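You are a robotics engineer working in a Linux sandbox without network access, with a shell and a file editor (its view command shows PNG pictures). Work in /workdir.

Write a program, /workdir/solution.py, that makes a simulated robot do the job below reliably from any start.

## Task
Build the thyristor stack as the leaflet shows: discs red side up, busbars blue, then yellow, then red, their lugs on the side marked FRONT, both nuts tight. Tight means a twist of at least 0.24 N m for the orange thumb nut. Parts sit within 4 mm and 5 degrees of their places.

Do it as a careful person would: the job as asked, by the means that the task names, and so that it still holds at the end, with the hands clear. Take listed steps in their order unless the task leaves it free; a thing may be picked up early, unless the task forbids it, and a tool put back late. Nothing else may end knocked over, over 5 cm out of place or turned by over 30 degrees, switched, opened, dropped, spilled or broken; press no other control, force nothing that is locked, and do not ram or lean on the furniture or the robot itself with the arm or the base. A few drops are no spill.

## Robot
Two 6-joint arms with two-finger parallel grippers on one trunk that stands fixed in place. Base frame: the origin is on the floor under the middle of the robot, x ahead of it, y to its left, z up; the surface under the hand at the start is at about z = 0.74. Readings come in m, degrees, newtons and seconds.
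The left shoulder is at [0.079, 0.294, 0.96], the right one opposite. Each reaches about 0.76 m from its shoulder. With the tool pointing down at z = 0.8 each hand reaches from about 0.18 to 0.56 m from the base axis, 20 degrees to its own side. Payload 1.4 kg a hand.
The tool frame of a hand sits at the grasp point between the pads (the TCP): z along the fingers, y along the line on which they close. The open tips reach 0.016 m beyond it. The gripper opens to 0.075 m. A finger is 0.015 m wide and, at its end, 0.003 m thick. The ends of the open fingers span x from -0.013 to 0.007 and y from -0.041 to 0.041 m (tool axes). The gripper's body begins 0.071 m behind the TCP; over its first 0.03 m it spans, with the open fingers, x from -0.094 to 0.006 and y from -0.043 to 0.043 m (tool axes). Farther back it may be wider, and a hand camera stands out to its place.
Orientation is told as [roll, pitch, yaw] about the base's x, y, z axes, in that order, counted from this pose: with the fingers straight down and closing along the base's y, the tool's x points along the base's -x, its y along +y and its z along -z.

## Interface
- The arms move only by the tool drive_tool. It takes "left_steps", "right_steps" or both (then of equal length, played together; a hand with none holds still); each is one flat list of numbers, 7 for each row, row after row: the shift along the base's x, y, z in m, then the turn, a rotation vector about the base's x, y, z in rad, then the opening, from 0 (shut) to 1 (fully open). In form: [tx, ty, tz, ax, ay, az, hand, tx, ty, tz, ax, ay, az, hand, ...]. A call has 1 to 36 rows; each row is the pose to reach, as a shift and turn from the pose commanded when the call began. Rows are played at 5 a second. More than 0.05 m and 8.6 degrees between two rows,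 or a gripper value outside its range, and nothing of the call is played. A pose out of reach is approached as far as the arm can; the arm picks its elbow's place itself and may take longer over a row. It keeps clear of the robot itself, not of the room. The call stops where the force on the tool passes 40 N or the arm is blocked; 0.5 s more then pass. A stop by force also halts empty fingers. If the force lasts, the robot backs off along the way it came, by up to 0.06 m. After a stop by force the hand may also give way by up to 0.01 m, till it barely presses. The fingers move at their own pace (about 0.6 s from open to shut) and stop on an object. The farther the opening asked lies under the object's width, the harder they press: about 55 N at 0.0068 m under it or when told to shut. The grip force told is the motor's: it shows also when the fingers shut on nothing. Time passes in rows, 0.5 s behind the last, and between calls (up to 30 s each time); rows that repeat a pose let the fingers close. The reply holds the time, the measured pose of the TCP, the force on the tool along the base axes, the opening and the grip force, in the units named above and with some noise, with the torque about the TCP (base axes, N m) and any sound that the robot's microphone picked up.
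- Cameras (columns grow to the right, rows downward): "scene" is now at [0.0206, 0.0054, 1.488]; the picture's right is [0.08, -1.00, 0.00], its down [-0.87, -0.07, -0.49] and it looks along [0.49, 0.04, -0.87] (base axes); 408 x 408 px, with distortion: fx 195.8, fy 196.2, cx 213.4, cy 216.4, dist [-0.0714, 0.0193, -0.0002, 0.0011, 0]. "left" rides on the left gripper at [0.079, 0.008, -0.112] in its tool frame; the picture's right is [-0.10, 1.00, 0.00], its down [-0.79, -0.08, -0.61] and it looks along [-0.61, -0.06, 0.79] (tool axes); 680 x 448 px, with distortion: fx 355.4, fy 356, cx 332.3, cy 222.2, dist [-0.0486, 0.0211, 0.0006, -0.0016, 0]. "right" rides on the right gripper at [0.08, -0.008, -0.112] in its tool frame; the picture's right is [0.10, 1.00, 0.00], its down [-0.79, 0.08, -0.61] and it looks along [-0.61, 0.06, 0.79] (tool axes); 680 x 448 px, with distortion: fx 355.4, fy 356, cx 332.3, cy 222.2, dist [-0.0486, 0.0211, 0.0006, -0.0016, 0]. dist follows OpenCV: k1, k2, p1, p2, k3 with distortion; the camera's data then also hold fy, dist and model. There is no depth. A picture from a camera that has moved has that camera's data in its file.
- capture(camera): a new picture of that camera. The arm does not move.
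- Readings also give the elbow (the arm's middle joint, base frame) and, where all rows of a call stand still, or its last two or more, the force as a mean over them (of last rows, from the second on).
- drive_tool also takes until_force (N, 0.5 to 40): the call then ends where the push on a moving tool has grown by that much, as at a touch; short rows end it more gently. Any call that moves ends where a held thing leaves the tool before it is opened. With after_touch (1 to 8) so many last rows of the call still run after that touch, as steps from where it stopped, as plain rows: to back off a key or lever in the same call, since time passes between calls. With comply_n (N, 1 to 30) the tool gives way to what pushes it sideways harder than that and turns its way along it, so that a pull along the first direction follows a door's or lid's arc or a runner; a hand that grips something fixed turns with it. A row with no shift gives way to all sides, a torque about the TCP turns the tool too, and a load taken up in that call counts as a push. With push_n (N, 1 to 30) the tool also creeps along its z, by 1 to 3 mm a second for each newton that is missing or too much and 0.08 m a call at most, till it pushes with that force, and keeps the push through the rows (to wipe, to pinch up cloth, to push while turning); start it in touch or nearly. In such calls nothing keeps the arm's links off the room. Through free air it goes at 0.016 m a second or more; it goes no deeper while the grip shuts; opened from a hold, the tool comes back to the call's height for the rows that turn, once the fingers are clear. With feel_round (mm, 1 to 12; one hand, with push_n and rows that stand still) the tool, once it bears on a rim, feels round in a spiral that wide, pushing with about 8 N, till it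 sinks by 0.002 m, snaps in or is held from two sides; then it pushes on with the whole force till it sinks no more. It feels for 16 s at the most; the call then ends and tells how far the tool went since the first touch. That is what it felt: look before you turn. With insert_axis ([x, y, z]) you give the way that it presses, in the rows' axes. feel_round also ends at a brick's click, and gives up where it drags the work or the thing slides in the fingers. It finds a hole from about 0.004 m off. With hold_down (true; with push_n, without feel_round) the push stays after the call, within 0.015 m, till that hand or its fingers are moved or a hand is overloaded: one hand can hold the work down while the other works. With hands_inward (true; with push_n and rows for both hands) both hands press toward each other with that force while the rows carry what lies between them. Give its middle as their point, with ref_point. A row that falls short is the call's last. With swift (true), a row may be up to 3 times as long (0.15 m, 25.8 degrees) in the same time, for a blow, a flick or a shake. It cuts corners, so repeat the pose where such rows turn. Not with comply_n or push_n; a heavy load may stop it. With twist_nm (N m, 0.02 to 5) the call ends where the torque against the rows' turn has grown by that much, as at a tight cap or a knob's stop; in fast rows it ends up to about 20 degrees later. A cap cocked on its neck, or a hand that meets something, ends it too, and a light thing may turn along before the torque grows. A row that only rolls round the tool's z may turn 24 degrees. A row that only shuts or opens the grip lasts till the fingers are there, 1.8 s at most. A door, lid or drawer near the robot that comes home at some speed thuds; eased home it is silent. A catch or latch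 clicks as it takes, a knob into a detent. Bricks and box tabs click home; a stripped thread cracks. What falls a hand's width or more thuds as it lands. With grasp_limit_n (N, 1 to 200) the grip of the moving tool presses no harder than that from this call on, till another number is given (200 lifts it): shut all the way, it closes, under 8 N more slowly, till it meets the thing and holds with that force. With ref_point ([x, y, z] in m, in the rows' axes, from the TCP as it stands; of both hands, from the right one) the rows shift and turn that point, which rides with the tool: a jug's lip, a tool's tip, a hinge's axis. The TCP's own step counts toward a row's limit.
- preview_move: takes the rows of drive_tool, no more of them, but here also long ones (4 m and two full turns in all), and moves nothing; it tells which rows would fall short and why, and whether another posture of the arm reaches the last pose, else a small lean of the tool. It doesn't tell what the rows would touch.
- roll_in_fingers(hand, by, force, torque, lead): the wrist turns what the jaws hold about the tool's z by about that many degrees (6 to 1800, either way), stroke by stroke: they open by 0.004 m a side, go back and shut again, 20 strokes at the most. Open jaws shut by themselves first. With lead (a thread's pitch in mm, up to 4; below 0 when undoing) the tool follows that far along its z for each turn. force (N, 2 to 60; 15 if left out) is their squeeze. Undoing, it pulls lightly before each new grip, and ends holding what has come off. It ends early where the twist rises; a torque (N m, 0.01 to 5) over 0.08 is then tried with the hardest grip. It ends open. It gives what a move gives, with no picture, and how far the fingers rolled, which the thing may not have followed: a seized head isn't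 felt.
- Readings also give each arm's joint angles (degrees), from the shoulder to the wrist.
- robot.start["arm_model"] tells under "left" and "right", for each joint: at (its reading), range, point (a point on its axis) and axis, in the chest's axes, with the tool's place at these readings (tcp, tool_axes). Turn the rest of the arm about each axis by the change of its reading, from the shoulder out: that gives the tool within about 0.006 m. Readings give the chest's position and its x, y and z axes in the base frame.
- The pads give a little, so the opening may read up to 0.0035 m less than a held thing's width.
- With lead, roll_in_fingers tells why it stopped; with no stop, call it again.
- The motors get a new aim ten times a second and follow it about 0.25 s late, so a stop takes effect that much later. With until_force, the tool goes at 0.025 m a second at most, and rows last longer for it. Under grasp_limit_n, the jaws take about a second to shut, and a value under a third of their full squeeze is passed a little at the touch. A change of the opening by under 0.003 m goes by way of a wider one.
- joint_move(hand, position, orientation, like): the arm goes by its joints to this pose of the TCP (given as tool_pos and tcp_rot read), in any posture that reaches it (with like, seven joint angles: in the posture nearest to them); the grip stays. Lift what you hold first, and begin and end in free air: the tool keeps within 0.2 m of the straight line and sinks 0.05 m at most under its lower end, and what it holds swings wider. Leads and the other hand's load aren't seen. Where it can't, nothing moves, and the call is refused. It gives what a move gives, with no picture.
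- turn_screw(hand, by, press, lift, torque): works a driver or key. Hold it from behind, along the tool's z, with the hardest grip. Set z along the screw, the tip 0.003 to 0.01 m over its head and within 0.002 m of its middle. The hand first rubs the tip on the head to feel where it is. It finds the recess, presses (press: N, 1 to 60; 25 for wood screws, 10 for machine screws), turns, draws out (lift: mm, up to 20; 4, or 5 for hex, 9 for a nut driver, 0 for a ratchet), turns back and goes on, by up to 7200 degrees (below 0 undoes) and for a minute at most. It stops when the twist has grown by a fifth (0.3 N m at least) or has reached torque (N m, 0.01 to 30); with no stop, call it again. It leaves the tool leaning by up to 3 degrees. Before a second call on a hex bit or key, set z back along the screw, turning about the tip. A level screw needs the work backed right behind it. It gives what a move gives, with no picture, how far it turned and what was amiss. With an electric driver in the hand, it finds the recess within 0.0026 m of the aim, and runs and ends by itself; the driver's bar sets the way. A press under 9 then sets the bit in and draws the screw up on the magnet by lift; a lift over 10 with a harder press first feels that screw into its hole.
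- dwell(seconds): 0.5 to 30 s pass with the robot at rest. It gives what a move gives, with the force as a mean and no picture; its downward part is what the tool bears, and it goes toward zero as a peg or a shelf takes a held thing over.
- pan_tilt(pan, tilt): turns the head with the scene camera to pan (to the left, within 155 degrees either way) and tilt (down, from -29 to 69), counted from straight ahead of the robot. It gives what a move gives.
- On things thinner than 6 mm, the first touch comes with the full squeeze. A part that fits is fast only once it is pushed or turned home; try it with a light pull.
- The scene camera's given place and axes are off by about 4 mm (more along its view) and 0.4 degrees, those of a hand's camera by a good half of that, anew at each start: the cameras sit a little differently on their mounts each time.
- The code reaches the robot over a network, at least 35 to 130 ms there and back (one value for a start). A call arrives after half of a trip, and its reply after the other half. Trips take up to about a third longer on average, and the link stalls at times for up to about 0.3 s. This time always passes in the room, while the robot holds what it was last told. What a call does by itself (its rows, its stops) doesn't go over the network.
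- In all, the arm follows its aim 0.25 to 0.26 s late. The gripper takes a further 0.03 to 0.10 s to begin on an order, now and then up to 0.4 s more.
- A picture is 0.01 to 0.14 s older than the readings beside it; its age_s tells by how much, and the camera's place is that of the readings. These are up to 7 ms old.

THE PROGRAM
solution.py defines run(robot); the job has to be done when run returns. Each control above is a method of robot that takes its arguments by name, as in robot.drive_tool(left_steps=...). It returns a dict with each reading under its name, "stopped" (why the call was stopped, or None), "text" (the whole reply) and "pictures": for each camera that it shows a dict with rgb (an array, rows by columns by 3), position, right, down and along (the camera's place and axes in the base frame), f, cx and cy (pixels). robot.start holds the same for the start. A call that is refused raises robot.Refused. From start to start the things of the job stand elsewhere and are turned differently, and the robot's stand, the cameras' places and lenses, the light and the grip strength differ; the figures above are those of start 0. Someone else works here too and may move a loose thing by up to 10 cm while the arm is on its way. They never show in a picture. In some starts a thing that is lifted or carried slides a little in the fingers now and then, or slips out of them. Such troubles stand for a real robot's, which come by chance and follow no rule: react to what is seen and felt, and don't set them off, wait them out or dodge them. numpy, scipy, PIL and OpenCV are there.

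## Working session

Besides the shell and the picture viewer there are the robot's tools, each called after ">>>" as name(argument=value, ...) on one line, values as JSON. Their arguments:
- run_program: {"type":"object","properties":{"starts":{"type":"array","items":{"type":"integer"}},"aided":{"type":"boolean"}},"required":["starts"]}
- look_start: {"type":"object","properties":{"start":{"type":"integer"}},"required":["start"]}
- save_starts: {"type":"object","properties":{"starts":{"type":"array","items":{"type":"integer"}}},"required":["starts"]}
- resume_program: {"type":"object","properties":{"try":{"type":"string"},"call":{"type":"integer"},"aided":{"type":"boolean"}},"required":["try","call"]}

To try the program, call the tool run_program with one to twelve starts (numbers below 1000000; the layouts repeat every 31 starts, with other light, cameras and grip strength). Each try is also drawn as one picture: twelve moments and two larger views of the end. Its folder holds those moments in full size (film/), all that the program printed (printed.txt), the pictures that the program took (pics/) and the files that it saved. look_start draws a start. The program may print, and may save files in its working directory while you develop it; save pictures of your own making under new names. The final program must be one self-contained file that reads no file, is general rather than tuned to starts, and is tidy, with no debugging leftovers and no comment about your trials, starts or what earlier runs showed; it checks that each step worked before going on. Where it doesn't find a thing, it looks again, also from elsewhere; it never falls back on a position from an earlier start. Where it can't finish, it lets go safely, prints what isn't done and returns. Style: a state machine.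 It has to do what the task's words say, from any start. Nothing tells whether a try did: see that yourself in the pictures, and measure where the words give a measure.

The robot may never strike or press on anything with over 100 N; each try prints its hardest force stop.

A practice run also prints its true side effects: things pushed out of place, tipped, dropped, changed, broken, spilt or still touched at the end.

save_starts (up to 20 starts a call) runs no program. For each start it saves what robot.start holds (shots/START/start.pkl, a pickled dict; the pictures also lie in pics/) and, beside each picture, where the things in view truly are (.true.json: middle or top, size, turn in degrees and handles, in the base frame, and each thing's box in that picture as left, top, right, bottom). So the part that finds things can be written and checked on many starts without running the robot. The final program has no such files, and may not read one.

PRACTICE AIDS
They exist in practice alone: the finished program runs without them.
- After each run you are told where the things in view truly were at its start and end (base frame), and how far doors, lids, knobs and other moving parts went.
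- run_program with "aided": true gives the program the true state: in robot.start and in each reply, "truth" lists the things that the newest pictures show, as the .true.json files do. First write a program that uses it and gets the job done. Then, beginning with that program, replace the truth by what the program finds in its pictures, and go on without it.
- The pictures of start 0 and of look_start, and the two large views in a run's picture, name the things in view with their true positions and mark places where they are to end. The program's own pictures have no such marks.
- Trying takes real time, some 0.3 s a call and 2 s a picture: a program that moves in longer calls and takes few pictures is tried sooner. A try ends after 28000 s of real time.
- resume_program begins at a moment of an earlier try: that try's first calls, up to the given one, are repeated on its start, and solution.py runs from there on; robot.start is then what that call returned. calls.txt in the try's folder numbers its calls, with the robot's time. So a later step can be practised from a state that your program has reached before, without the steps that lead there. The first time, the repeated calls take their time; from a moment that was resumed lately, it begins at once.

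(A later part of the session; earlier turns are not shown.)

```bash
cd /workdir; cat src/h_planner.py
```

```text
# ---------------------------------------------------------------- planning

CLEAR, TIPS, HOVER = 15 * MM, 6 * MM, 30 * MM
TO_TAKE, TO_LEAVE = 15 * MM, 7 * MM
Hold = namedtuple('Hold', 'cost arm grip place')
Move = namedtuple('Move', 'cost thing arm grip width goal final hold')
Haul = namedtuple('Haul', 'cost thing arm twin tool way hooked')
TRAIL, NOTCH = 68 * MM, 7 * DEG


def move_between(cost, thing, take, place, final):
    """Take a thing by a hold, and put it at a place: in the stack (final), or on the bench."""
    twin, (grip, width, _) = inv(thing.world()) @ take.place, thing.shape.grips[take.grip]
    return Move(cost, thing, take.arm, twin @ grip, width, place @ inv(twin), final, take)


def raised(T, height):
    """Tool poses, drawn upward within the plane of the fingers."""
    up = EZ - T[..., :3, 1] * T[..., 2:3, 1]
    return shift(*(height * up / norm(up)[..., None]).T) @ T


def trailed(T, way):
    """Where a thing comes to lie when it is pulled a way along the bench by its hole at +x."""
    bearing = np.arctan2(way[..., 1], way[..., 0])
    swing = 2 * np.arctan(np.tan(wrap(yaw_of(T) - bearing) / 2) * np.exp(-norm(way) / TRAIL))
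    return shift(*(carry(T, HOLES)[1] + way).T) @ turn(2, bearing + swing) @ shift(-ROD_X)


def swept(move):
    """Points near the bench that the hand and the thing take up in a move."""
    if isinstance(move, Haul):
        start, ways = move.thing.world() @ move.twin, np.linspace(0 * EZ, move.way, 8)
        places = trailed(start, ways) if move.hooked else shift(*ways.T) @ start
        tools, opening = shift(*ways.T) @ start @ move.tool, 0.0
    else:
        places, opening = np.array([move.thing.world(), move.goal]), opened(move.width, TO_TAKE)
        tools = places @ move.grip
    points = np.vstack([*carry(tools, np.vstack(move.arm.gripper.corners(opening))),
                        *carry(places, move.thing.shape.clumps[:, 0])])
    return points[points[:, 2] < TABLE + 45 * MM]


def cheapest(moves):
    return min(filter(None, moves), key=lambda move: move.cost, default=None)


def crowding(gap):
    """The cost of a clearance."""
    return np.where(gap > 3 * MM, 25 * MM / np.maximum(gap, MM) - 25 * MM / FAR, np.inf)


def strain(q):
    """The cost of a posture that is stretched or twisted."""
    return np.exp(-q[:, 2] / (22 * DEG)) * 2 + abs(q[:, 4:]).sum(1) * 0.3


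def opened(width, extra):
    return min(width + extra, FULL_OPENING)


class Planner:
    def __init__(self, room, arms):
        self.room, self.arms, self.random, self.whim = room, arms, np.random.default_rng(1), 0.0

    def gaps(self, arm, T, opening=None):
        """Clearance of an arm and its load at the tool poses T; below zero out of reach."""
        q, ok = arm.hand.joints(T, 2 * DEG, 11 * DEG)
        out, things = np.full(len(T), -1.0), self.room.others(arm.held)
        if ok.any():
            opening = arm.opening if opening is None else opening
            gaps = [self.room.gap(arm, q[ok], opening, things), apart(balls(arm.hand.frames(q[ok])), arm.partner.balls())]
            if arm.held:
                load = T[ok] @ arm.held.T
                gaps += [self.room.gap_of(arm.held.shape, load, things),
                         self.room.over_bench(carry(load, arm.held.shape.corners)).min(1),
                         self.room.inside(load[:, :3, 3]),
                         (norm(carry(load, arm.held.shape.corners)[:, :, None] - arm.partner.balls())
                          - BALL_RADII).min((1, 2))]
            out[ok] = np.min(gaps, 0)
        return out

    def route(self, arm, goal, opening):
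        """Via poses that lead to a goal through free air: a roadmap whose edges are checked as needed."""
        ends = np.array([arm.aimed(), goal])
        end_gaps = self.gaps(arm, ends, opening)

        def free(A, B, clear):
            T = between(A, B, int(2.5 * length(A, B)) + 2)
            need = np.minimum(clear, np.min([gap - 2 * MM + 0.4 * clear * length(end, T)
                                             for gap, end in zip(np.maximum(end_gaps, -0.05), ends)], 0))
            return (self.gaps(arm, T, opening) >= need).all()

        if free(*ends, CLEAR):
            return [goal]
        for count, scatter, clear, hops in ((120, 0.05, CLEAR, 0), (400, 0.1, CLEAR, 0.1), (400, 0.12, CLEAR / 2, 0.3)):
            t = np.clip(self.random.uniform(-0.4, 1.4, (count, 1)), 0, 1)
            vias = arm.hand.frames(arm.aim + t * (arm.hand.joints(goal)[0] - arm.aim))[:, 6]
            inward = arm.hand.place[:3, 3] + 0.2 * EZ - vias[:, :3, 3]
            vias[:, :3, 3] += (self.random.normal(size=(count, 3)) * scatter * self.random.random((count, 1))
                               + inward * self.random.uniform(0, 0.4, (count, 1))
                               + EZ * self.random.uniform(0, 0.15, (count, 1)))
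            nodes = np.concatenate([ends, vias[self.gaps(arm, vias, opening) > clear + 3 * MM][:150]])
            i, j = grid(np.arange(len(nodes)), np.arange(len(nodes)))
            q, rows = arm.hand.joints(nodes)[0], length(nodes[i], nodes[j])
            cost = np.where(abs(q[i] - q[j]).max(1) < 130 * DEG, 1.5 + rows + hops * rows ** 2, np.inf)
            cost, checked = cost.reshape(len(nodes), -1), set()
            for _ in range(250):
                total, before = dijkstra(cost, indices=1, return_predecessors=True)
                if np.isinf(total[0]):
                    break
                path = [0]
                while path[-1] != 1:
                    path.append(before[path[-1]])
                for a, b in zip(path, path[1:]):
                    if (a, b) not in checked and not free(nodes[a], nodes[b], clear):
                        cost[a, b] = cost[b, a] = np.inf
                        break
                    checked.add((a, b))
                else:
                    return list(nodes[path[1:]])
        raise Trouble(f'the {arm.side} arm finds no free way')

    def way_out(self, arm, T, opening):
        """The pose that is best drawn back to from T. Empty fingers move in their own plane."""
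        back = np.cross(T[:3, 1], EZ)
        angles = np.array([0, 25, 50, 70, 85, -25, -50]) * DEG
        back *= -np.sign(back @ (T[:3, 2] - T[:3, 0])) / norm(back)
        steps = np.outer(np.cos(angles), EZ) + np.outer(np.sin(angles), back)
        if arm.held:
            steps = np.vstack([steps, *(np.cos(a) * EZ + np.sin(a) * around(12) for a in (35 * DEG, 75 * DEG))])
        distances = np.arange(1, 16) * 10 * MM
        poses = shift(*(steps[:, None] * distances[:, None]).reshape(-1, 3).T) @ T
        gaps = self.gaps(arm, poses, opening).reshape(len(steps), -1)
        shut = gaps if arm.held else self.gaps(arm, poses, 0.0).reshape(gaps.shape)
        least = np.minimum.accumulate(gaps, 1)
        score = gaps[:, :5].clip(-FAR).mean(1, keepdims=True) + least + 3 * least.clip(max=0) + np.minimum(gaps, shut)
        return poses[(score + steps[:, 2:] * MM - 0.03 * distances - (distances < 35 * MM)).argmax()]

    def viewpoint(self, arm, points, things, work=None, above=0.0, facing=EZ):
        """A pose from which an arm's camera sees the points, clear of the partner's work poses; None if there is none."""
        count, uniform, target = 900, self.random.uniform, points.mean(0)
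        bearing = np.arctan2(*(target - arm.hand.place[:3, 3])[1::-1])
        T = tool_axes(bearing + uniform(-1.1, 1.1, count), uniform(-10, 62, count) * DEG, uniform(-0.3, 0.3, count))
        rays = np.c_[uniform(-0.6, 0.6, count), uniform(-0.45, 0.1, count), np.ones(count)]
        rays *= (uniform(0.2, 0.44, count) / norm(rays))[:, None]
        T[:, :3, 3] = target - carry(T @ arm.eye.T, rays[:, None])[:, 0]
        if work is not None:
            T[0] = arm.aimed()
        T = T[(T[:, 2, 3] > TABLE + 0.06) & (carry(T, np.vstack(arm.gripper.corners(0.0)))[..., 2].min(1) > TABLE + above)]
        T = T[self.gaps(arm, T, 0.0) >= FAR]
        blockers = [moved_solids(thing.world(), thing.shape.solids) for thing in things] + [Fingers.solids]
        partner = arm.partner
        if work is not None:
            busy = balls(partner.hand.frames(partner.hand.joints(work)[0]))
            T = T[apart(balls(arm.hand.frames(arm.hand.joints(T)[0])), busy) > 2 * FAR]
        for pose in [partner.hand.world()] if work is None else work[:2]:
            blockers.append(moved_solids(pose, partner.gripper.solids(partner.opening, False)))
        if not len(T):
            return None
        blockers, own = np.concatenate(blockers), moved_solids(inv(arm.eye.T), arm.gripper.solids(0.0, True))
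        scores = []
        for pose in T[:120]:
            V = inv(pose @ arm.eye.T)
            shown = arm.picture.shows(carry(V, points), np.concatenate([own, moved_solids(V, blockers)]))
            sight = carry(V, target[None])[0]
            score = shown.mean() - 0.8 * norm(sight) - 0.004 * length(arm.aimed(), pose)
            if work is None:
                score -= 0.4 * (V[:3, :3] @ facing @ sight) / norm(sight)
            else:
                other = target - (work[0] @ partner.eye.T)[:3, 3]
                score -= 0.3 * abs(V[:3, :3] @ other @ sight) / norm(other) / norm(sight)
                score -= 0.5 * max(0.45 + V[:3, 2] @ sight / norm(sight), 0)
            scores.append(score + 0.05 * (length(arm.aimed(), pose) < 0.01))
        return T[np.argmax(scores)]

    def effort(self, arm, T, opening, things, lift):
        """The cost of coming down from a height to each of the tool poses T, among some things."""
        gap, cost = np.full(len(T), FAR), 6 * T[:, 2, 1] ** 2
        gap[~arm.hand.joints(T)[1] | (abs(T[:, 2, 1]) > 0.8)], worst = 0, np.zeros(len(T))
        for height in sorted({0, lift / 3, lift}):
            alive = np.nonzero(gap > 3 * MM)[0]
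            if len(alive):
                joints, reached = arm.hand.joints(raised(T[alive], height))
                gap[alive] = np.minimum(gap[alive], self.room.gap(arm, joints, opening, things, TIPS) * reached)
                worst[alive] = np.maximum(worst[alive], strain(joints))
        return cost + crowding(gap) + worst

    def rate(self, arm, shape, places, grips, things, extra, lift):
        """The least cost of holding a thing at each place by each grip, and the twin of the place that has it."""
        tools = np.array([shape.grips[k][0] for k in grips])
        widths = np.array([shape.grips[k][1] for k in grips])
        T = places[:, None, None] @ shape.twins[None, None] @ tools[None, :, None]
        cost = np.zeros(T.shape[:3])
        for width in np.unique(widths):
            poses = T[:, widths == width]
            cost[:, widths == width] = self.effort(arm, poses.reshape(-1, 4, 4), opened(width, extra), things,
                                                   lift).reshape(poses.shape[:3])
        return cost.min(2), places[:, None] @ shape.twins[cost.argmin(2)]

    def free_spots(self, thing, count):
        """Poses in which a thing could lie on the bench with room round it."""
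        room, shape = self.room, thing.shape
        points = self.random.choice(room.patches, 12 * count) + self.random.uniform(-25, 25, (12 * count, 3)) * MM
        spots = shift(*points.T[:2], TABLE) @ turn(2, self.random.uniform(-np.pi, np.pi, len(points)))
        spots = spots[(room.margin(shape, spots) > 15 * MM) & room.within_reach(points, 0.68)]
        return spots[room.gap_of(shape, spots, room.others(thing)) > 10 * MM][:count]

    def holds(self, thing, place, extra, lift, things, loosely=False):
        """The ways to hold a thing at a place, the best first. Loosely, it may hang a little askew or high."""
        shape, found = thing.shape, []
        for arm in self.arms:
            places, costs = [place], [0]
            if loosely:
                across = np.cross(place[:3, 3] - arm.hand.place[:3, 3], EZ)
                for tilt, high, cost in ((3, 0.8, 1), (6, 1.6, 2.5), (0, 3, 3), (0, 6, 6)):
                    places.append(stepped(place, np.r_[high * MM * EZ, tilt * DEG * across / norm(across)]))
                    costs.append(cost)
            cost, twins = self.rate(arm, shape, np.array(places), range(len(shape.grips)), things, extra, lift)
            cost += np.add.outer(costs, [grip[2] + self.whim * self.random.random() for grip in shape.grips])
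            found += [Hold(cost[n, k], arm, k, twins[n, k]) for k, n in enumerate(cost.argmin(0)) if cost[n, k] < np.inf]
        return sorted(found, key=lambda hold: hold.cost)

    def takes(self, thing):
        """The ways to take a thing from the bench, or out of the stack, where it is gripped as if it lay level."""
        T, others = thing.world(), self.room.others(thing)
        if thing.parent is None:
            return self.holds(thing, T, TO_TAKE, HOVER, others)
        return self.holds(thing, shift(*T[:3, 3]) @ turn(2, yaw_of(T)), TO_LEAVE, 10 * MM, others, not thing.shape.symmetry)

    def best_at(self, thing, spots, holds, extra):
        """For each spot, the least cost of going on with one of the holds, that hold, and the spot's twin for it."""
        best = [(np.inf, None, None)] * len(spots)
        for arm in self.arms:
            own = [hold for hold in holds if hold.arm is arm][:6]
            if own and len(spots):
                cost, twins = self.rate(arm, thing.shape, spots, [hold.grip for hold in own],
                                        self.room.others(thing), extra, HOVER)
                cost += [hold.cost for hold in own]
                best = [min(old, (cost[n, k], own[k], twins[n, k]), key=lambda entry: entry[0])
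                        for n, (old, k) in enumerate(zip(best, cost.argmin(1)))]
        return best

    def transfer(self, thing, leaves, patience):
        """The next move toward one of the holds at a thing's seat: straight there, or to a spot for a better grip."""
        shape, takes = thing.shape, self.takes(thing)
        moves = [move_between(take.cost + leave.cost - shape.grips[take.grip][2], thing, take, leave.place, True)
                 for take in takes for leave in leaves if (take.arm, take.grip) == (leave.arm, leave.grip)]
        direct = min([move.cost for move in moves], default=np.inf)
        if takes and leaves and direct > leaves[0].cost + patience + 1:
            spots = self.free_spots(thing, 400 if shape.symmetry else 50)
            onward = np.array([entry[0] for entry in self.best_at(thing, spots, leaves, TO_TAKE)])
            good = np.argsort(onward)[:60 if shape.symmetry else 10]
            for n, (cost, take, place) in zip(good, self.best_at(thing, spots[good], takes, TO_LEAVE)):
                if onward[n] + cost < np.inf:
                    way = norm(place[:3, 3] - thing.world()[:3, 3])
                    moves.append(move_between(onward[n] + patience + 0.3 * cost + 2 * way, thing, take, place, False))
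        return cheapest(moves)

    def put_away(self, thing, points):
        """A move that takes a thing away from some points."""
        spots = self.free_spots(thing, 150 if thing.shape.symmetry else 50)
        spots = spots[norm(spots[:, None, :2, 3] - points[:, :2]).min(1) > thing.shape.radius + 25 * MM]
        moves = [move_between(cost + 10 * norm(place[:3, 3] - thing.world()[:3, 3]), thing, take, place, False)
                 for cost, take, place in self.best_at(thing, spots, self.takes(thing), TO_LEAVE) if take]
        return cheapest(moves)

    def put_back(self, move):
        """A move that sets a held thing down, where one of the hands can take it again."""
        if move.hold is None:
            return move
        thing, spots = move.thing, self.free_spots(move.thing, 300 if move.thing.shape.symmetry else 50)
        twin = thing.shape.grips[move.hold.grip][0] @ inv(move.grip)
        return cheapest(move._replace(cost=cost + 3 * norm(place[:3, 3] - thing.middle()), goal=place @ twin, final=False)
                        for cost, take, place in self.best_at(thing, spots, [move.hold], TO_TAKE) if cost < np.inf)

    def unhandy(self, thing, points):
        """The cost of leaving a thing at some points of the bench: far from the arms, or hemmed in."""
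        room = self.room
        skin = np.vstack([carry(other.world(), other.shape.clumps[:, 0]) for other in room.others(thing)])
        space = np.min([cKDTree(skin[:, :2]).query(points[:, :2])[0], room.from_walls(points) - 50 * MM,
                        room.inside(points)], 0) - thing.shape.radius
        reach = norm(points[:, None, :2] - room.shoulders[:, :2]).min(1)
        return np.maximum(40 * MM - space, 0) / (10 * MM) + np.maximum(reach - 0.45, 0) / (20 * MM)

    def right(self, thing):
        """A move that takes a thing any way it can be taken, and lays it down as upright as the hand can turn it."""
        room, shape, others, count = self.room, thing.shape, self.room.others(thing), 40000
        skin, uniform, moves = shape.clumps.reshape(-1, 3), self.random.uniform, []
        patches = room.patches[room.within_reach(room.patches, 0.62) & (room.inside(room.patches) > shape.radius + 20 * MM)]
        unhandy = self.unhandy(thing, patches)
        for arm in self.arms:
            for grips, width, costs in shape.pinches:
                opening = opened(width, TO_TAKE)
                clear = arm.gripper.distance(carry(inv(grips), skin), opening, 0).min(1) > 4 * MM
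                grips = shape.twins[:, None] @ grips[clear]
                costs = costs[clear] + self.effort(arm, (thing.world() @ grips).reshape(-1, 4, 4), opening, others,
                                                   HOVER).reshape(grips.shape[:2])
                usable = np.nonzero(costs.min(0, initial=np.inf) < np.inf)[0]
                if not len(usable):
                    continue
                k, n = self.random.choice(usable, count), self.random.choice(len(patches), count)
                grip, fall = grips[costs.argmin(0)[k], k], uniform(0, 1, count) ** 3 * 30 * MM
                T = (turn(2, uniform(-np.pi, np.pi, count)) @ turn(0, uniform(-0.9, 0.9, count) ** 3)
                     @ tool_axes(0, uniform(-75, 95, count) * DEG) @ inv(grip))
                corners = carry(T, shape.corners)
                T[:, :3, 3] = patches[n] - corners.mean(1) * [1, 1, 0] + np.outer(fall - corners[..., 2].min(1), EZ)
                tilt = np.arccos(np.clip(T[:, 2, 2], -1, 1))
                cost = costs.min(0)[k] + fall / (8 * MM) + unhandy[n] + np.where(
                    tilt < shape.safe_tilt, tilt / (12 * DEG), 20 + np.where(tilt < 98 * DEG, tilt / (40 * DEG), 10 * np.sin(tilt) + 10))
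                best = np.argsort(np.where(arm.hand.joints(T @ grip)[1], cost, np.inf))
                best = np.r_[best[:2500], best[2500::30]]
                best = best[room.gap_of(shape, T[best], others) > 8 * MM]
                if len(best):
                    cost = cost[best] + self.effort(arm, T[best] @ grip[best], opening, others, HOVER)
                    at = best[cost.argmin()]
                    moves.append(Move(cost.min() + self.whim * self.random.random(), thing, arm, grip[at], width, T[at],
                                      False, None))
        return cheapest(move for move in moves if move.cost < np.inf)

    def stroke(self, arm, nut, place, grip):
        """The longest clockwise run of turns of a nut at a place that a grip can follow, and its cost."""
        away = np.arctan2(*(arm.hand.place[:3, 3] - place[:3, 3])[1::-1])
        turns = turn(2, away + np.pi - yaw_of(place @ grip) - np.arange(0, 2 * np.pi, NOTCH))
        q, ok = arm.hand.joints(place @ turns @ grip, 6 * DEG, 22 * DEG)
        if ok.any():
            ok[ok] = self.room.gap(arm, q[ok], 42 * MM, self.room.others(nut), TIPS) > 7 * MM
        runs = ndimage.label(ok)[0]
        run = np.nonzero(ok & (runs == np.bincount(runs, ok).argmax()))[0]
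        if len(run) < 6:
            return turns[:1], np.inf
        run = run[max(len(run) - 15, 0) // 2:][:15]
        return turns[run], 60 / len(run) + 2 * strain(q[run]).mean()

    def wrenches(self, nut, place):
        """The ways to hold a nut on its rod for turning, the best first."""
        found = []
        for arm in self.arms:
            for k, (grip, _, cost) in enumerate(nut.shape.grips):
                turns, effort = self.stroke(arm, nut, place, grip)
                found.append(Hold(cost + effort + self.whim * self.random.random(), arm, k, place @ turns[0]))
        return sorted([hold for hold in found if hold.cost < np.inf], key=lambda hold: hold.cost)

    def fingertips(self, arm, points, leans):
        """Random poses with the lowest corner of the shut fingertips at some points, and which of them the arm reaches."""
        count, uniform = len(points), self.random.uniform
        bearing = np.arctan2(*(points.mean(0) - arm.hand.place[:3, 3])[1::-1])
        roll = uniform(-1, 1, count) * uniform(0, 1.7, count)
        T = tool_axes(bearing + uniform(-0.6, 0.6, count), uniform(*leans, count) * DEG, roll)
        corners = carry(T, TIP)
        T[:, :3, 3] = points - corners[np.arange(count), corners[..., 2].argmin(1)]
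        return T, roll, np.nonzero(arm.hand.joints(T)[1] & arm.hand.joints(shift(z=HOVER) @ T)[1])[0]

    def hooks(self, arm, thing, hole):
        """Poses in which the corner of the shut fingertips dips into a hole, with their costs, the best first."""
        T, roll, ok = self.fingertips(arm, np.tile(hole - 3 * MM * EZ, (2500, 1)), (25, 72))
        if not len(ok):
            return []
        T, q = T[ok[:400]], arm.hand.joints(T[ok[:400]])[0]
        cost = crowding(self.room.gap(arm, q, 0.0, self.room.others(thing), TIPS)) + strain(q) + 2 * roll[ok[:400]] ** 2
        return [(cost[n], T[n]) for n in np.argsort(cost)[:3] if cost[n] < np.inf]

    def haul(self, thing):
        """The best way to pull a thing that no grip reaches to where one does."""
        room, shape, found = self.room, thing.shape, []
        others, bearings = room.others(thing), around(18)
        ways = bearings[:, None] * np.arange(1, 15)[:, None] * 10 * MM
        for twin in shape.twins if shape.symmetry and thing.parent is None and thing.T[2, 2] > 0.9 else []:
            T = thing.world() @ twin
            hooks = [(cost, arm, tool) for arm in self.arms
                     for cost, tool in self.hooks(arm, thing, carry(T, HOLES)[1] + shape.height * EZ)]
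            if not hooks:
                continue
            spots = trailed(T, ways.reshape(-1, 3))
            gaps = room.gap_of(shape, spots, others).reshape(ways.shape[:2])
            free = room.margin(shape, spots).reshape(gaps.shape) > min(room.margin(shape, T) - 3 * MM, 15 * MM)
            free &= gaps > min(room.gap_of(shape, T[None], others)[0] - 2 * MM, 5 * MM)
            onward = np.full(gaps.shape, np.inf)
            ends = np.logical_and.accumulate(free, 1) & (np.arange(gaps.shape[1]) % 2 == 1)
            grips = np.argsort([cost for _, _, cost in shape.grips])
            if ends.any():
                places = spots[ends.ravel()]
                onward[ends] = 25 * np.min([norm(places[:, :2, 3] - arm.hand.place[:2, 3]) for arm in self.arms], 0)
                onward[ends] += np.min([np.minimum(self.rate(arm, shape, places, grips[::2], others, TO_TAKE, 0)[0], 8)
                                        for arm in self.arms], (0, 2))
            for cost, arm, tool in hooks:
                q, ok = arm.hand.joints(shift(*ways[free].T) @ tool)
                gap = np.zeros(free.shape)
                gap[free] = ok * room.gap(arm, q, 0.0, others, TIPS)
                total = cost + onward + 8 * norm(ways) + crowding(np.minimum.accumulate(np.minimum(gap, gaps + 5 * MM), 1))
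                best = np.unravel_index(total.argmin(), total.shape)
                if total[best] < np.inf:
                    found.append(Haul(total[best], thing, arm, twin, inv(T) @ tool, ways[best], True))
        return cheapest(found)

    def shove(self, thing):
        """The best push with the shut fingertips that brings a thing out into the open, or topples it upright."""
        room, shape, T, count, found = self.room, thing.shape, thing.world(), 30000, []
        others, bearings, heights = room.others(thing), around(24), carry(T, shape.corners)[:, 2]
        ways = bearings[:, None] * np.arange(1, 11)[:, None] * 10 * MM
        spots = shift(*ways.reshape(-1, 3).T) @ T
        free = ((room.margin(shape, spots) > min(room.margin(shape, T) - 3 * MM, 30 * MM))
                & (room.gap_of(shape, spots, others) > min(room.gap_of(shape, T[None], others)[0] - 3 * MM, 5 * MM)))
        onward = self.unhandy(thing, thing.middle() + ways.reshape(-1, 3)).reshape(ways.shape[:2])
        onward += 8 * (bearings @ T[:3, 2:3]) * (abs(T[2, 2]) < 0.5)
        onward[~np.logical_and.accumulate(free.reshape(onward.shape), 1) | (norm(ways) < 25 * MM)] = np.inf
        k, n = (self.random.choice(size, count) for size in onward.shape)
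        k, n = k[onward[k, n] < np.inf], n[onward[k, n] < np.inf]
        for arm in self.arms if len(k) and thing.parent is None else []:
            points = thing.middle() - bearings[k] * self.random.uniform(0, shape.radius + 35 * MM, (len(k), 1))
            points[:, 2] = self.random.uniform(heights.min() + 4 * MM, heights.max() - 3 * MM, len(k))
            tools, _, ok = self.fingertips(arm, points, (0, 72))
            ends = shift(*(ways[k, n] + 8 * MM * bearings[k]).T) @ tools
            ok = ok[arm.hand.joints(ends[ok])[1]][:4000]
            touch = shift(*(15 * MM * bearings[k[ok]] + 2 * MM * EZ).T) @ tools[ok]
            ok = ok[nearest(lambda points: arm.gripper.distance(points, 0.0, 0), touch, [thing]) < 0]
            cost = onward[k[ok], n[ok]] + self.whim * self.random.random(len(ok))
            for poses, things in ((tools, others + [thing]), (shift(z=HOVER / 2) @ tools, others + [thing]),
                                  (shift(*ways[k, n].T / 2) @ tools, others), (ends, others)):
                if len(ok):
                    q = arm.hand.joints(poses[ok])[0]
                    cost = cost + (crowding(room.gap(arm, q, 0.0, things, TIPS / 3)) + strain(q)) / 3
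                    ok, cost = ok[cost < np.inf], cost[cost < np.inf]
            if len(ok):
                best = ok[cost.argmin()]
                way = ends[best, :3, 3] - tools[best, :3, 3]
                found.append(Haul(cost.min(), thing, arm, np.eye(4), inv(T) @ tools[best], way, False))
        return cheapest(found)
```

```bash
cd /workdir; sed -n 1,330p src/m_job.py
```

```text
# ---------------------------------------------------------------- the job

NUT = 'thumb nut'
LEAFLET = ['insulator', 'blue busbar', 'cooling block', 'disc', 'yellow busbar', 'cooling block', 'disc',
           'red busbar', 'cooling block', 'insulator', 'clamp bar', NUT, NUT]
APPROACH, PRESS = 12 * MM, 4.0
PITCH, LEAD_IN, NEAR_BAR = 1.25 * MM, 5.5 * MM, 0.6 * MM
LIGHT_GRIP, FIRM_GRIP, FULL_GRIP = 10, 35, 200
SNUG, TIGHT = 0.22, 0.42
MOST_FAILURES, MOST_DETOURS, MOST_STROKES = 12, 16, 45


class Job:
    """A state machine: each state does one step, checks it, and names the next state."""

    def __init__(self, robot):
        self.robot, self.belief = robot, Belief()
        self.shapes = {shape.name: shape for shape in (
            foot_shape(), disc_shape(), block_shape(), insulator_shape(), bar_shape(), nut_shape(),
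            busbar_shape('blue', -22), busbar_shape('yellow', 0), busbar_shape('red', 22), rest_shape())}
        self.arms = left, right = [Arm(robot, self.belief, side) for side in ('left', 'right')]
        left.partner, right.partner = right, left
        stock = [shape for name, shape in self.shapes.items() for _ in range(LEAFLET.count(name) or 1)]
        self.room = Room(self.belief, stock, np.array([arm.hand.place[:3, 3] for arm in self.arms]))
        self.eyes, self.planner = Eyes(self.belief, self.room), Planner(self.room, self.arms)
        self.foot, self.stack, self.to_turn, self.move = self.room.things[0], [], [], None
        self.views = self.detours = self.failures = self.misfits = self.strokes = self.record = 0
        for arm in self.arms:
            self.eyes.calibrate(arm, arm.picture)

    # ------------------------------------------------------------ helpers

    def travel(self, arm, goal, opening=None):
        """Bring an arm to a pose through free air, slowly where it is tight."""
        opening = arm.opening if arm.held else arm.asked if opening is None else opening
        tight = self.planner.gaps(arm, goal[None], opening)[0] < CLEAR
        entry = self.planner.way_out(arm, goal, opening) if tight else goal
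        if length(arm.aimed(), entry) > 0.02 or abs(opening - arm.opening) > 3 * MM:
            arm.follow(self.planner.route(arm, entry, opening), 0.6 if arm.held else 1.0,
                       opening=None if arm.held else opening)
        if tight:
            arm.settle(entry, 3 * MM, tries=2)
            arm.follow([goal], 0.3)

    def make_way(self, arm, work):
        """Send the other arm home if it stands near the poses that this one will work in."""
        busy = balls(arm.hand.frames(arm.hand.joints(np.array(work))[0]))
        if apart(arm.partner.balls(), busy)[0] < 2 * FAR:
            self.travel(arm.partner, arm.partner.home, 0.0)

    def watch(self, arm, points, work):
        """Let the other hand's camera look at some points while this arm works in some poses."""
        pose = self.planner.viewpoint(arm.partner, points, self.room.others(self.move.thing), work)
        self.travel(arm.partner, arm.partner.home if pose is None else pose, 0.0)

    def inspect(self, arm, points, **how):
        """Send the other arm home, and bring this one's camera to where it sees some points, if it can get there."""
        self.travel(arm.partner, arm.partner.home, 0.0)
        pose = self.planner.viewpoint(arm, points, self.room.others(), **how)
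        if pose is not None:
            self.travel(arm, pose, 0.0)

    def seat(self):
        """The frame that the next part is laid by, its place in that frame, and the height it comes down from."""
        foot, shape = self.foot, self.shapes[LEAFLET[len(self.stack) - 1]]
        if shape.name == NUT:
            taken = self.stack[-1].shape.name == NUT
            return foot, shift(-np.sign(self.stack[-1].T[0, 3]) * ROD_X if taken else -ROD_X, 0, ROD_TOP), 7 * MM
        if not shape.symmetry:
            return self.stack[-1], shift(z=self.stack[-1].shape.height), 7 * MM
        height = sum(thing.shape.height for thing in self.stack)
        return foot, shift(z=height), ROD_TOP + 4 * MM - height

    def hold(self, move):
        """The thing now rides with the hand; it may slide, and swing about the line between the pads."""
        arm, G = move.arm, move.grip
        swing = np.r_[np.cross(carry(G, PAD)[0], G[:3, 1]), G[:3, 1]] * 3 * DEG
        slack = adjoint(G) * [2 * MM, 0.5 * MM, 2 * MM, 0.8 * DEG, 0, 0.8 * DEG]
        self.belief.put(move.thing, inv(G), np.c_[slack, swing * (1 if move.thing.shape.symmetry else 0.5)], arm.hand)
        move.thing.slack = 3 * np.c_[slack, swing]
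        arm.held, arm.hand.load, arm.gripped = move.thing, move.thing.shape.weight, arm.opening
        arm.load_point = carry(inv(G), move.thing.shape.middle[None])

    def raise_clear(self, arm):
        """Lift the held thing over its neighbours, or off the rods."""
        thing = arm.held
        holes = carry(inv(self.foot.world()) @ thing.world(), HOLES * (thing.shape.symmetry > 0))
        if thing.shape.name != NUT and norm((holes[:, None] - HOLES)[..., :2]).min() < 12 * MM:
            height = ROD_TOP + 15 * MM - holes[:, 2].min()
        else:
            height = np.clip(TABLE + 0.3 - thing.world()[2, 3], 0, HOVER + 10 * MM)
        poses = shift(z=np.linspace(0, max(height, 0), 9)) @ arm.aimed()
        q, ok = arm.hand.joints(poses, DEG, 8 * DEG)
        reached = np.logical_and.accumulate(ok & (apart(balls(arm.hand.frames(q)), arm.partner.balls()) > CLEAR)).sum()
        arm.follow([poses[max(reached - 1, 0)]], 0.25, force=thing.shape.weight * EZ)

    def release(self, arm, T, sigma, parent=None):
        """The held thing now lies at T."""
        thing, arm.held, arm.hand.load = arm.held, None, 0.0
        thing.slack = None
        self.belief.put(thing, T, thing.free(sigma), parent)

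    def let_go(self, arm, T, sigma, parent=None):
        """Hand the weight over, open the fingers a little and draw back."""
        opening = opened(self.move.width, TO_LEAVE if self.move.hold else TO_TAKE)
        self.release(arm, T, sigma, parent)
        arm.play(np.tile(arm.aim, (3, 1)), force=0 * EZ)
        arm.fingers(opening, grasp_limit_n=FULL_GRIP)
        arm.follow([self.planner.way_out(arm, arm.aimed(), opening)], 0.3)

    def withdraw(self, arm):
        """Let go of whatever is between the fingers, and back out of a tight place."""
        opening = opened(arm.opening, TO_LEAVE) if arm.asked < arm.opening - 2 * MM else arm.asked
        arm.play(np.tile(arm.aim, (4, 1)), opening, force=0 * EZ, grasp_limit_n=FULL_GRIP)
        if self.planner.gaps(arm, arm.aimed()[None], opening)[0] < FAR:
            arm.follow([self.planner.way_out(arm, arm.aimed(), opening)], 0.3)

    def wiggle(self, arm, place, radius):
        """Let the held thing rub round a place, so that it finds its way in."""
        k = np.arange(1, 31)
        size = radius * np.clip(np.minimum(k / 4, (30 - k) / 20), 0, 1)
        twist = turn(2, 0.6 * size / ROD_X * np.sin(0.55 * k) * (arm.held.shape.symmetry > 0))
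        poses = place @ shift(size * np.cos(0.9 * k), size * np.sin(0.9 * k)) @ twist @ inv(arm.held.T)
        arm.play(arm.hand.joints(poses)[0])

    # ------------------------------------------------------------ states: finding things

    def head_pictures(self):
        yield self.robot.capture(camera='scene')['pictures']['scene']
        for pan in (0, 30, -30):
            self.robot.pan_tilt(pan=pan, tilt=58)
            yield self.robot.capture(camera='scene')['pictures']['scene']

    def survey(self):
        """Measure the bench with the head camera, and again when the arms are out of its way."""
        eyes = self.eyes
        if not eyes.find_mat(self.robot.start['pictures']['scene']) and not any(map(eyes.find_mat, self.head_pictures())):
            raise Trouble('the bench is not seen')
        for arm in self.arms:
            homes = shift(0.26, arm.sign * np.arange(0.36, 0.15, -0.04), 1.02) @ tool_axes(0.0, 10 * DEG)
            gaps = self.room.from_walls(balls(arm.hand.frames(arm.hand.joints(homes)[0]))) - BALL_RADII
            arm.home = homes[np.minimum(gaps.min(1), 40 * MM).argmax()]
            self.travel(arm, arm.home, 0.0)
        for data in self.head_pictures():
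            if eyes.find_mat(data) and eyes.find_leaflet(data):
                break
        self.room.search_anew()
        return self.search

    def search(self):
        """Look at one more part of the bench, till all is found or all is seen. At first each hand looks twice."""
        room, lost, owed = self.room, self.room.lost(), self.room.looks_owed()
        if not (lost and owed.any()) and (self.stack or self.views >= 4):
            self.views = 0
            return self.choose if self.stack else self.read_foot
        last = lost[0].middle() if lost and self.stack else room.patches.mean(0) * [1, 0, 1]
        arm = sorted(self.arms, key=lambda arm: -np.sign(last[1]) * arm.sign)[self.views // 2 % 2]
        distances = norm(room.patches[:, None] - room.patches)
        cost = norm(room.patches[:, :2] - last[:2]) + 0.5 * norm(room.patches - arm.hand.place[:3, 3])
        best = (cost - 0.03 * np.sqrt((distances < 0.07) @ owed ** 2) + (owed == 0)).argmin()
        self.views += 1
        room.visits += distances[best] < 0.09
        self.inspect(arm, room.patches[distances[best] < (0.09 if self.stack else 0.16)][::3] + 0.025 * EZ,
                     above=0.22 if self.foot.lost() else 0.06, facing=EZ + 0.4 * around(7)[3 * self.views % 7])
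        self.eyes.look_round(arm)
        return self.search

    def examine(self):
        """A thing that was found lying askew must look right to both hands' cameras."""
        thing = next(thing for thing in self.room.others() if thing.in_doubt)
        thing.in_doubt, sightings = False, 0
        for arm in sorted(self.arms, key=lambda arm: length(arm.aimed(), arm.home)):
            if not thing.lost():
                self.inspect(arm, carry(thing.world(), thing.shape.spots[:, :3] + thing.shape.spots[:, 3:6] * MM),
                             facing=EZ + 0.4 * arm.sign * EY)
                sightings += thing in self.eyes.look(arm)
        self.detours += thing.in_doubt
        if sightings < 1 + (self.failures < 3):
            self.room.lose(thing)
            raise Trouble(f'the {thing.shape.name} is not seen clearly')
        return self.choose

    def read_foot(self):
        """The front of the foot is its lettered side: the near one, unless that is blank."""
        foot = self.foot
        if foot.lost():
            raise Trouble('the foot is not found')
        face = np.stack(grid(spaced(-56, 56, 1), [-38], spaced(5, 11, 1)), 1) * MM
        arm = min(self.arms, key=lambda arm: (inv(foot.T) @ arm.hand.place)[1, 3])
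        self.inspect(arm, carry(foot.T, face[::29]), above=0.05, facing=-foot.T[:3, 1])
        lettered = self.eyes.lettered(arm, carry(foot.T, face)) if foot in self.eyes.look(arm) else None
        if lettered is None:
            raise Trouble('the side of the foot is not seen')
        if not lettered:
            self.belief.put(foot, foot.T @ turn(2, np.pi), spread(2, 0.2, 0.15, 2))
        self.stack.append(foot)
        return self.choose

    # ------------------------------------------------------------ states: stacking

    def leaves(self, part, things):
        """The ways to hold a part at its seat, among some things."""
        base, place, lift = self.seat()
        seat, shape = base.world() @ place, part.shape
        if shape.name == NUT:
            return self.planner.wrenches(part, seat)
        return self.planner.holds(part, seat, TO_LEAVE, lift + APPROACH, things, not shape.symmetry)

    def plan(self, part):
        """The next move of a part toward its seat."""
        return self.planner.transfer(part, self.leaves(part, self.room.others(part)), 2 + 3 * self.detours)

    def dislodge(self, thing):
        """A move for a thing that none of its usual grips reaches."""
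        return self.planner.haul(thing) or self.planner.right(thing) or self.planner.shove(thing)

    def make_room(self, part):
        """Think loose things away, the nearest first, till the part can be moved; then clear that way."""
        room, planner = self.room, self.planner
        centre = part.middle() if self.leaves(part, room.others(part)) else self.foot.middle()
        loose = [thing for thing in room.others(part, *self.stack) if thing.shape.grips]
        loose.sort(key=lambda thing: norm(thing.middle() - centre) - thing.shape.radius)
        for count in (1, 3, len(loose)):
            room.thought_away = loose[:count]
            move = self.plan(part) or not planner.takes(part) and self.dislodge(part)
            room.thought_away = []
            if move:
                points = swept(move)
                gaps = {thing: thing.shape.field(carry(inv(thing.world()), points)).min() for thing in loose[:count]}
                for thing in sorted(gaps, key=gaps.get)[:3]:
                    clearing = gaps[thing] < 30 * MM and (planner.put_away(thing, points) or self.dislodge(thing))
                    if clearing:
                        return clearing

    def best_move(self, parts):
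        """Move a part toward its seat; failing that, bring one within reach, clear a way for one, or push one."""
        planner, stuck = self.planner, [part for part in parts if not self.planner.takes(part)]
        return (cheapest(self.plan(part) for part in parts if part not in stuck)
                or cheapest(planner.haul(part) or planner.right(part) for part in stuck)
                or cheapest(planner.shove(part) for part in stuck if part.askew() and self.detours % 4 < 2)
                or cheapest(map(self.make_room, parts))
                or cheapest(planner.right(part) or planner.shove(part) for part in parts if part.parent is None))

    def choose(self):
        """Plan the next move of the part that the leaflet asks for; one that lies askew comes first."""
        if not self.stack or self.room.lost() and self.room.looks_owed().any():
            return self.search
        if self.foot.lost():
            raise Trouble('the foot is not found')
        if any(thing.in_doubt for thing in self.room.others()) and self.detours < MOST_DETOURS:
            return self.examine
        if self.to_turn:
            return self.reach_nut
        if len(self.stack) > len(LEAFLET):
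            return self.finish
        if self.misfits >= 3 and self.stack[-1].shape.name in ('disc', 'insulator'):
            return self.review
        name = LEAFLET[len(self.stack) - 1]
        parts = [thing for thing in self.room.others(*self.stack) if thing.shape.name == name]
        if not parts:
            raise Trouble(f'the {name} is not found')
        self.eyes.moved = False
        self.move = self.best_move([part for part in parts if part.askew()])
        if self.move is None and not any(part.parent for part in parts):
            self.move = self.best_move([part for part in parts if not part.askew()])
        if self.move is None or self.detours > MOST_DETOURS:
            raise Trouble(f'no way was found to bring the {name} to the stack')
        return self.haul if isinstance(self.move, Haul) else self.fetch

    def as_planned(self, arm, thing, tool):
        """Look from over a thing: it must be seen, and nothing may have been moved since the plan was made."""
        seen = thing in self.eyes.look(arm)
        if not seen and thing.parent is None and not thing.lost():
            self.room.lose(thing)
            raise Trouble(f'the {thing.shape.name} is not seen')
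        return not thing.lost() and not self.eyes.moved and length(arm.aimed(), tool(HOVER)) < 1.2

    def haul(self):
        """Move a thing along the bench with the shut fingertips: hooked into one of its holes, or pushing its side."""
        _, thing, arm, twin, start, way, hooked = self.move
        press = PRESS * hooked

        def tool(height):
            return shift(z=height) @ thing.world() @ twin @ start

        self.make_way(arm, [tool(0), shift(*way) @ tool(0.1)])
        self.travel(arm, tool(HOVER), 0.0)
        if not self.as_planned(arm, thing, tool):
            return self.choose
        arm.settle(tool(12 * MM if hooked else HOVER), 2 * MM, tries=3)
        self.eyes.look(arm)
        arm.settle(tool(7 * MM), 1.2 * MM)
        arm.load_point, down = PAD, tool(0)
        arm.follow([down], 0.15)
        arm.exert(-press * EZ)
        before = carry(arm.hand.world(), PAD)[0]
        arm.follow([shift(*way) @ down], 0.15, force=0.6 * (press + thing.shape.weight) * way / norm(way) - press * EZ)
        arm.aim = arm.hand.q
        arm.exert(0 * EZ)
        gone = (carry(arm.hand.world(), PAD)[0] - before) * [1, 1, 0]
        place = trailed(thing.world() @ twin, gone) @ inv(twin) if hooked else shift(*gone + 8 * MM * way / norm(way)) @ thing.world()
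        self.belief.put(thing, place, thing.free(spread(8, 0.3, 0.3, 15)))
        arm.follow([self.planner.way_out(arm, arm.aimed(), 0.0)], 0.3)
        if not hooked:
            self.room.lose(thing)
        self.eyes.look(arm)
        self.detours += 1
        return self.choose

    def fetch(self):
        move = self.move
        arm, thing = move.arm, move.thing

        def tool(height):
            return raised(thing.world() @ move.grip, height)

        self.make_way(arm, [tool(0), tool(0.1), move.goal @ move.grip, shift(z=0.1) @ move.goal @ move.grip])
        self.travel(arm, tool(HOVER), opened(move.width, TO_TAKE if thing.parent is None else TO_LEAVE))
        if not self.as_planned(arm, thing, tool):
            return self.choose
        surprise = length(arm.aimed(), tool(HOVER))
        arm.settle(tool(HOVER - 10 * MM), 2 * MM, tries=3)
        if surprise > 0.07:
            self.eyes.look(arm)
        arm.follow([tool(1.5 * MM)], 0.25)
        arm.settle(tool(0), 1.5 * MM, tries=3)
        arm.fingers(0.0)
        if not -5 * MM < arm.opening - move.width < 2.5 * MM:
            raise Trouble(f'the fingers missed the {thing.shape.name}')
        self.hold(move)
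```

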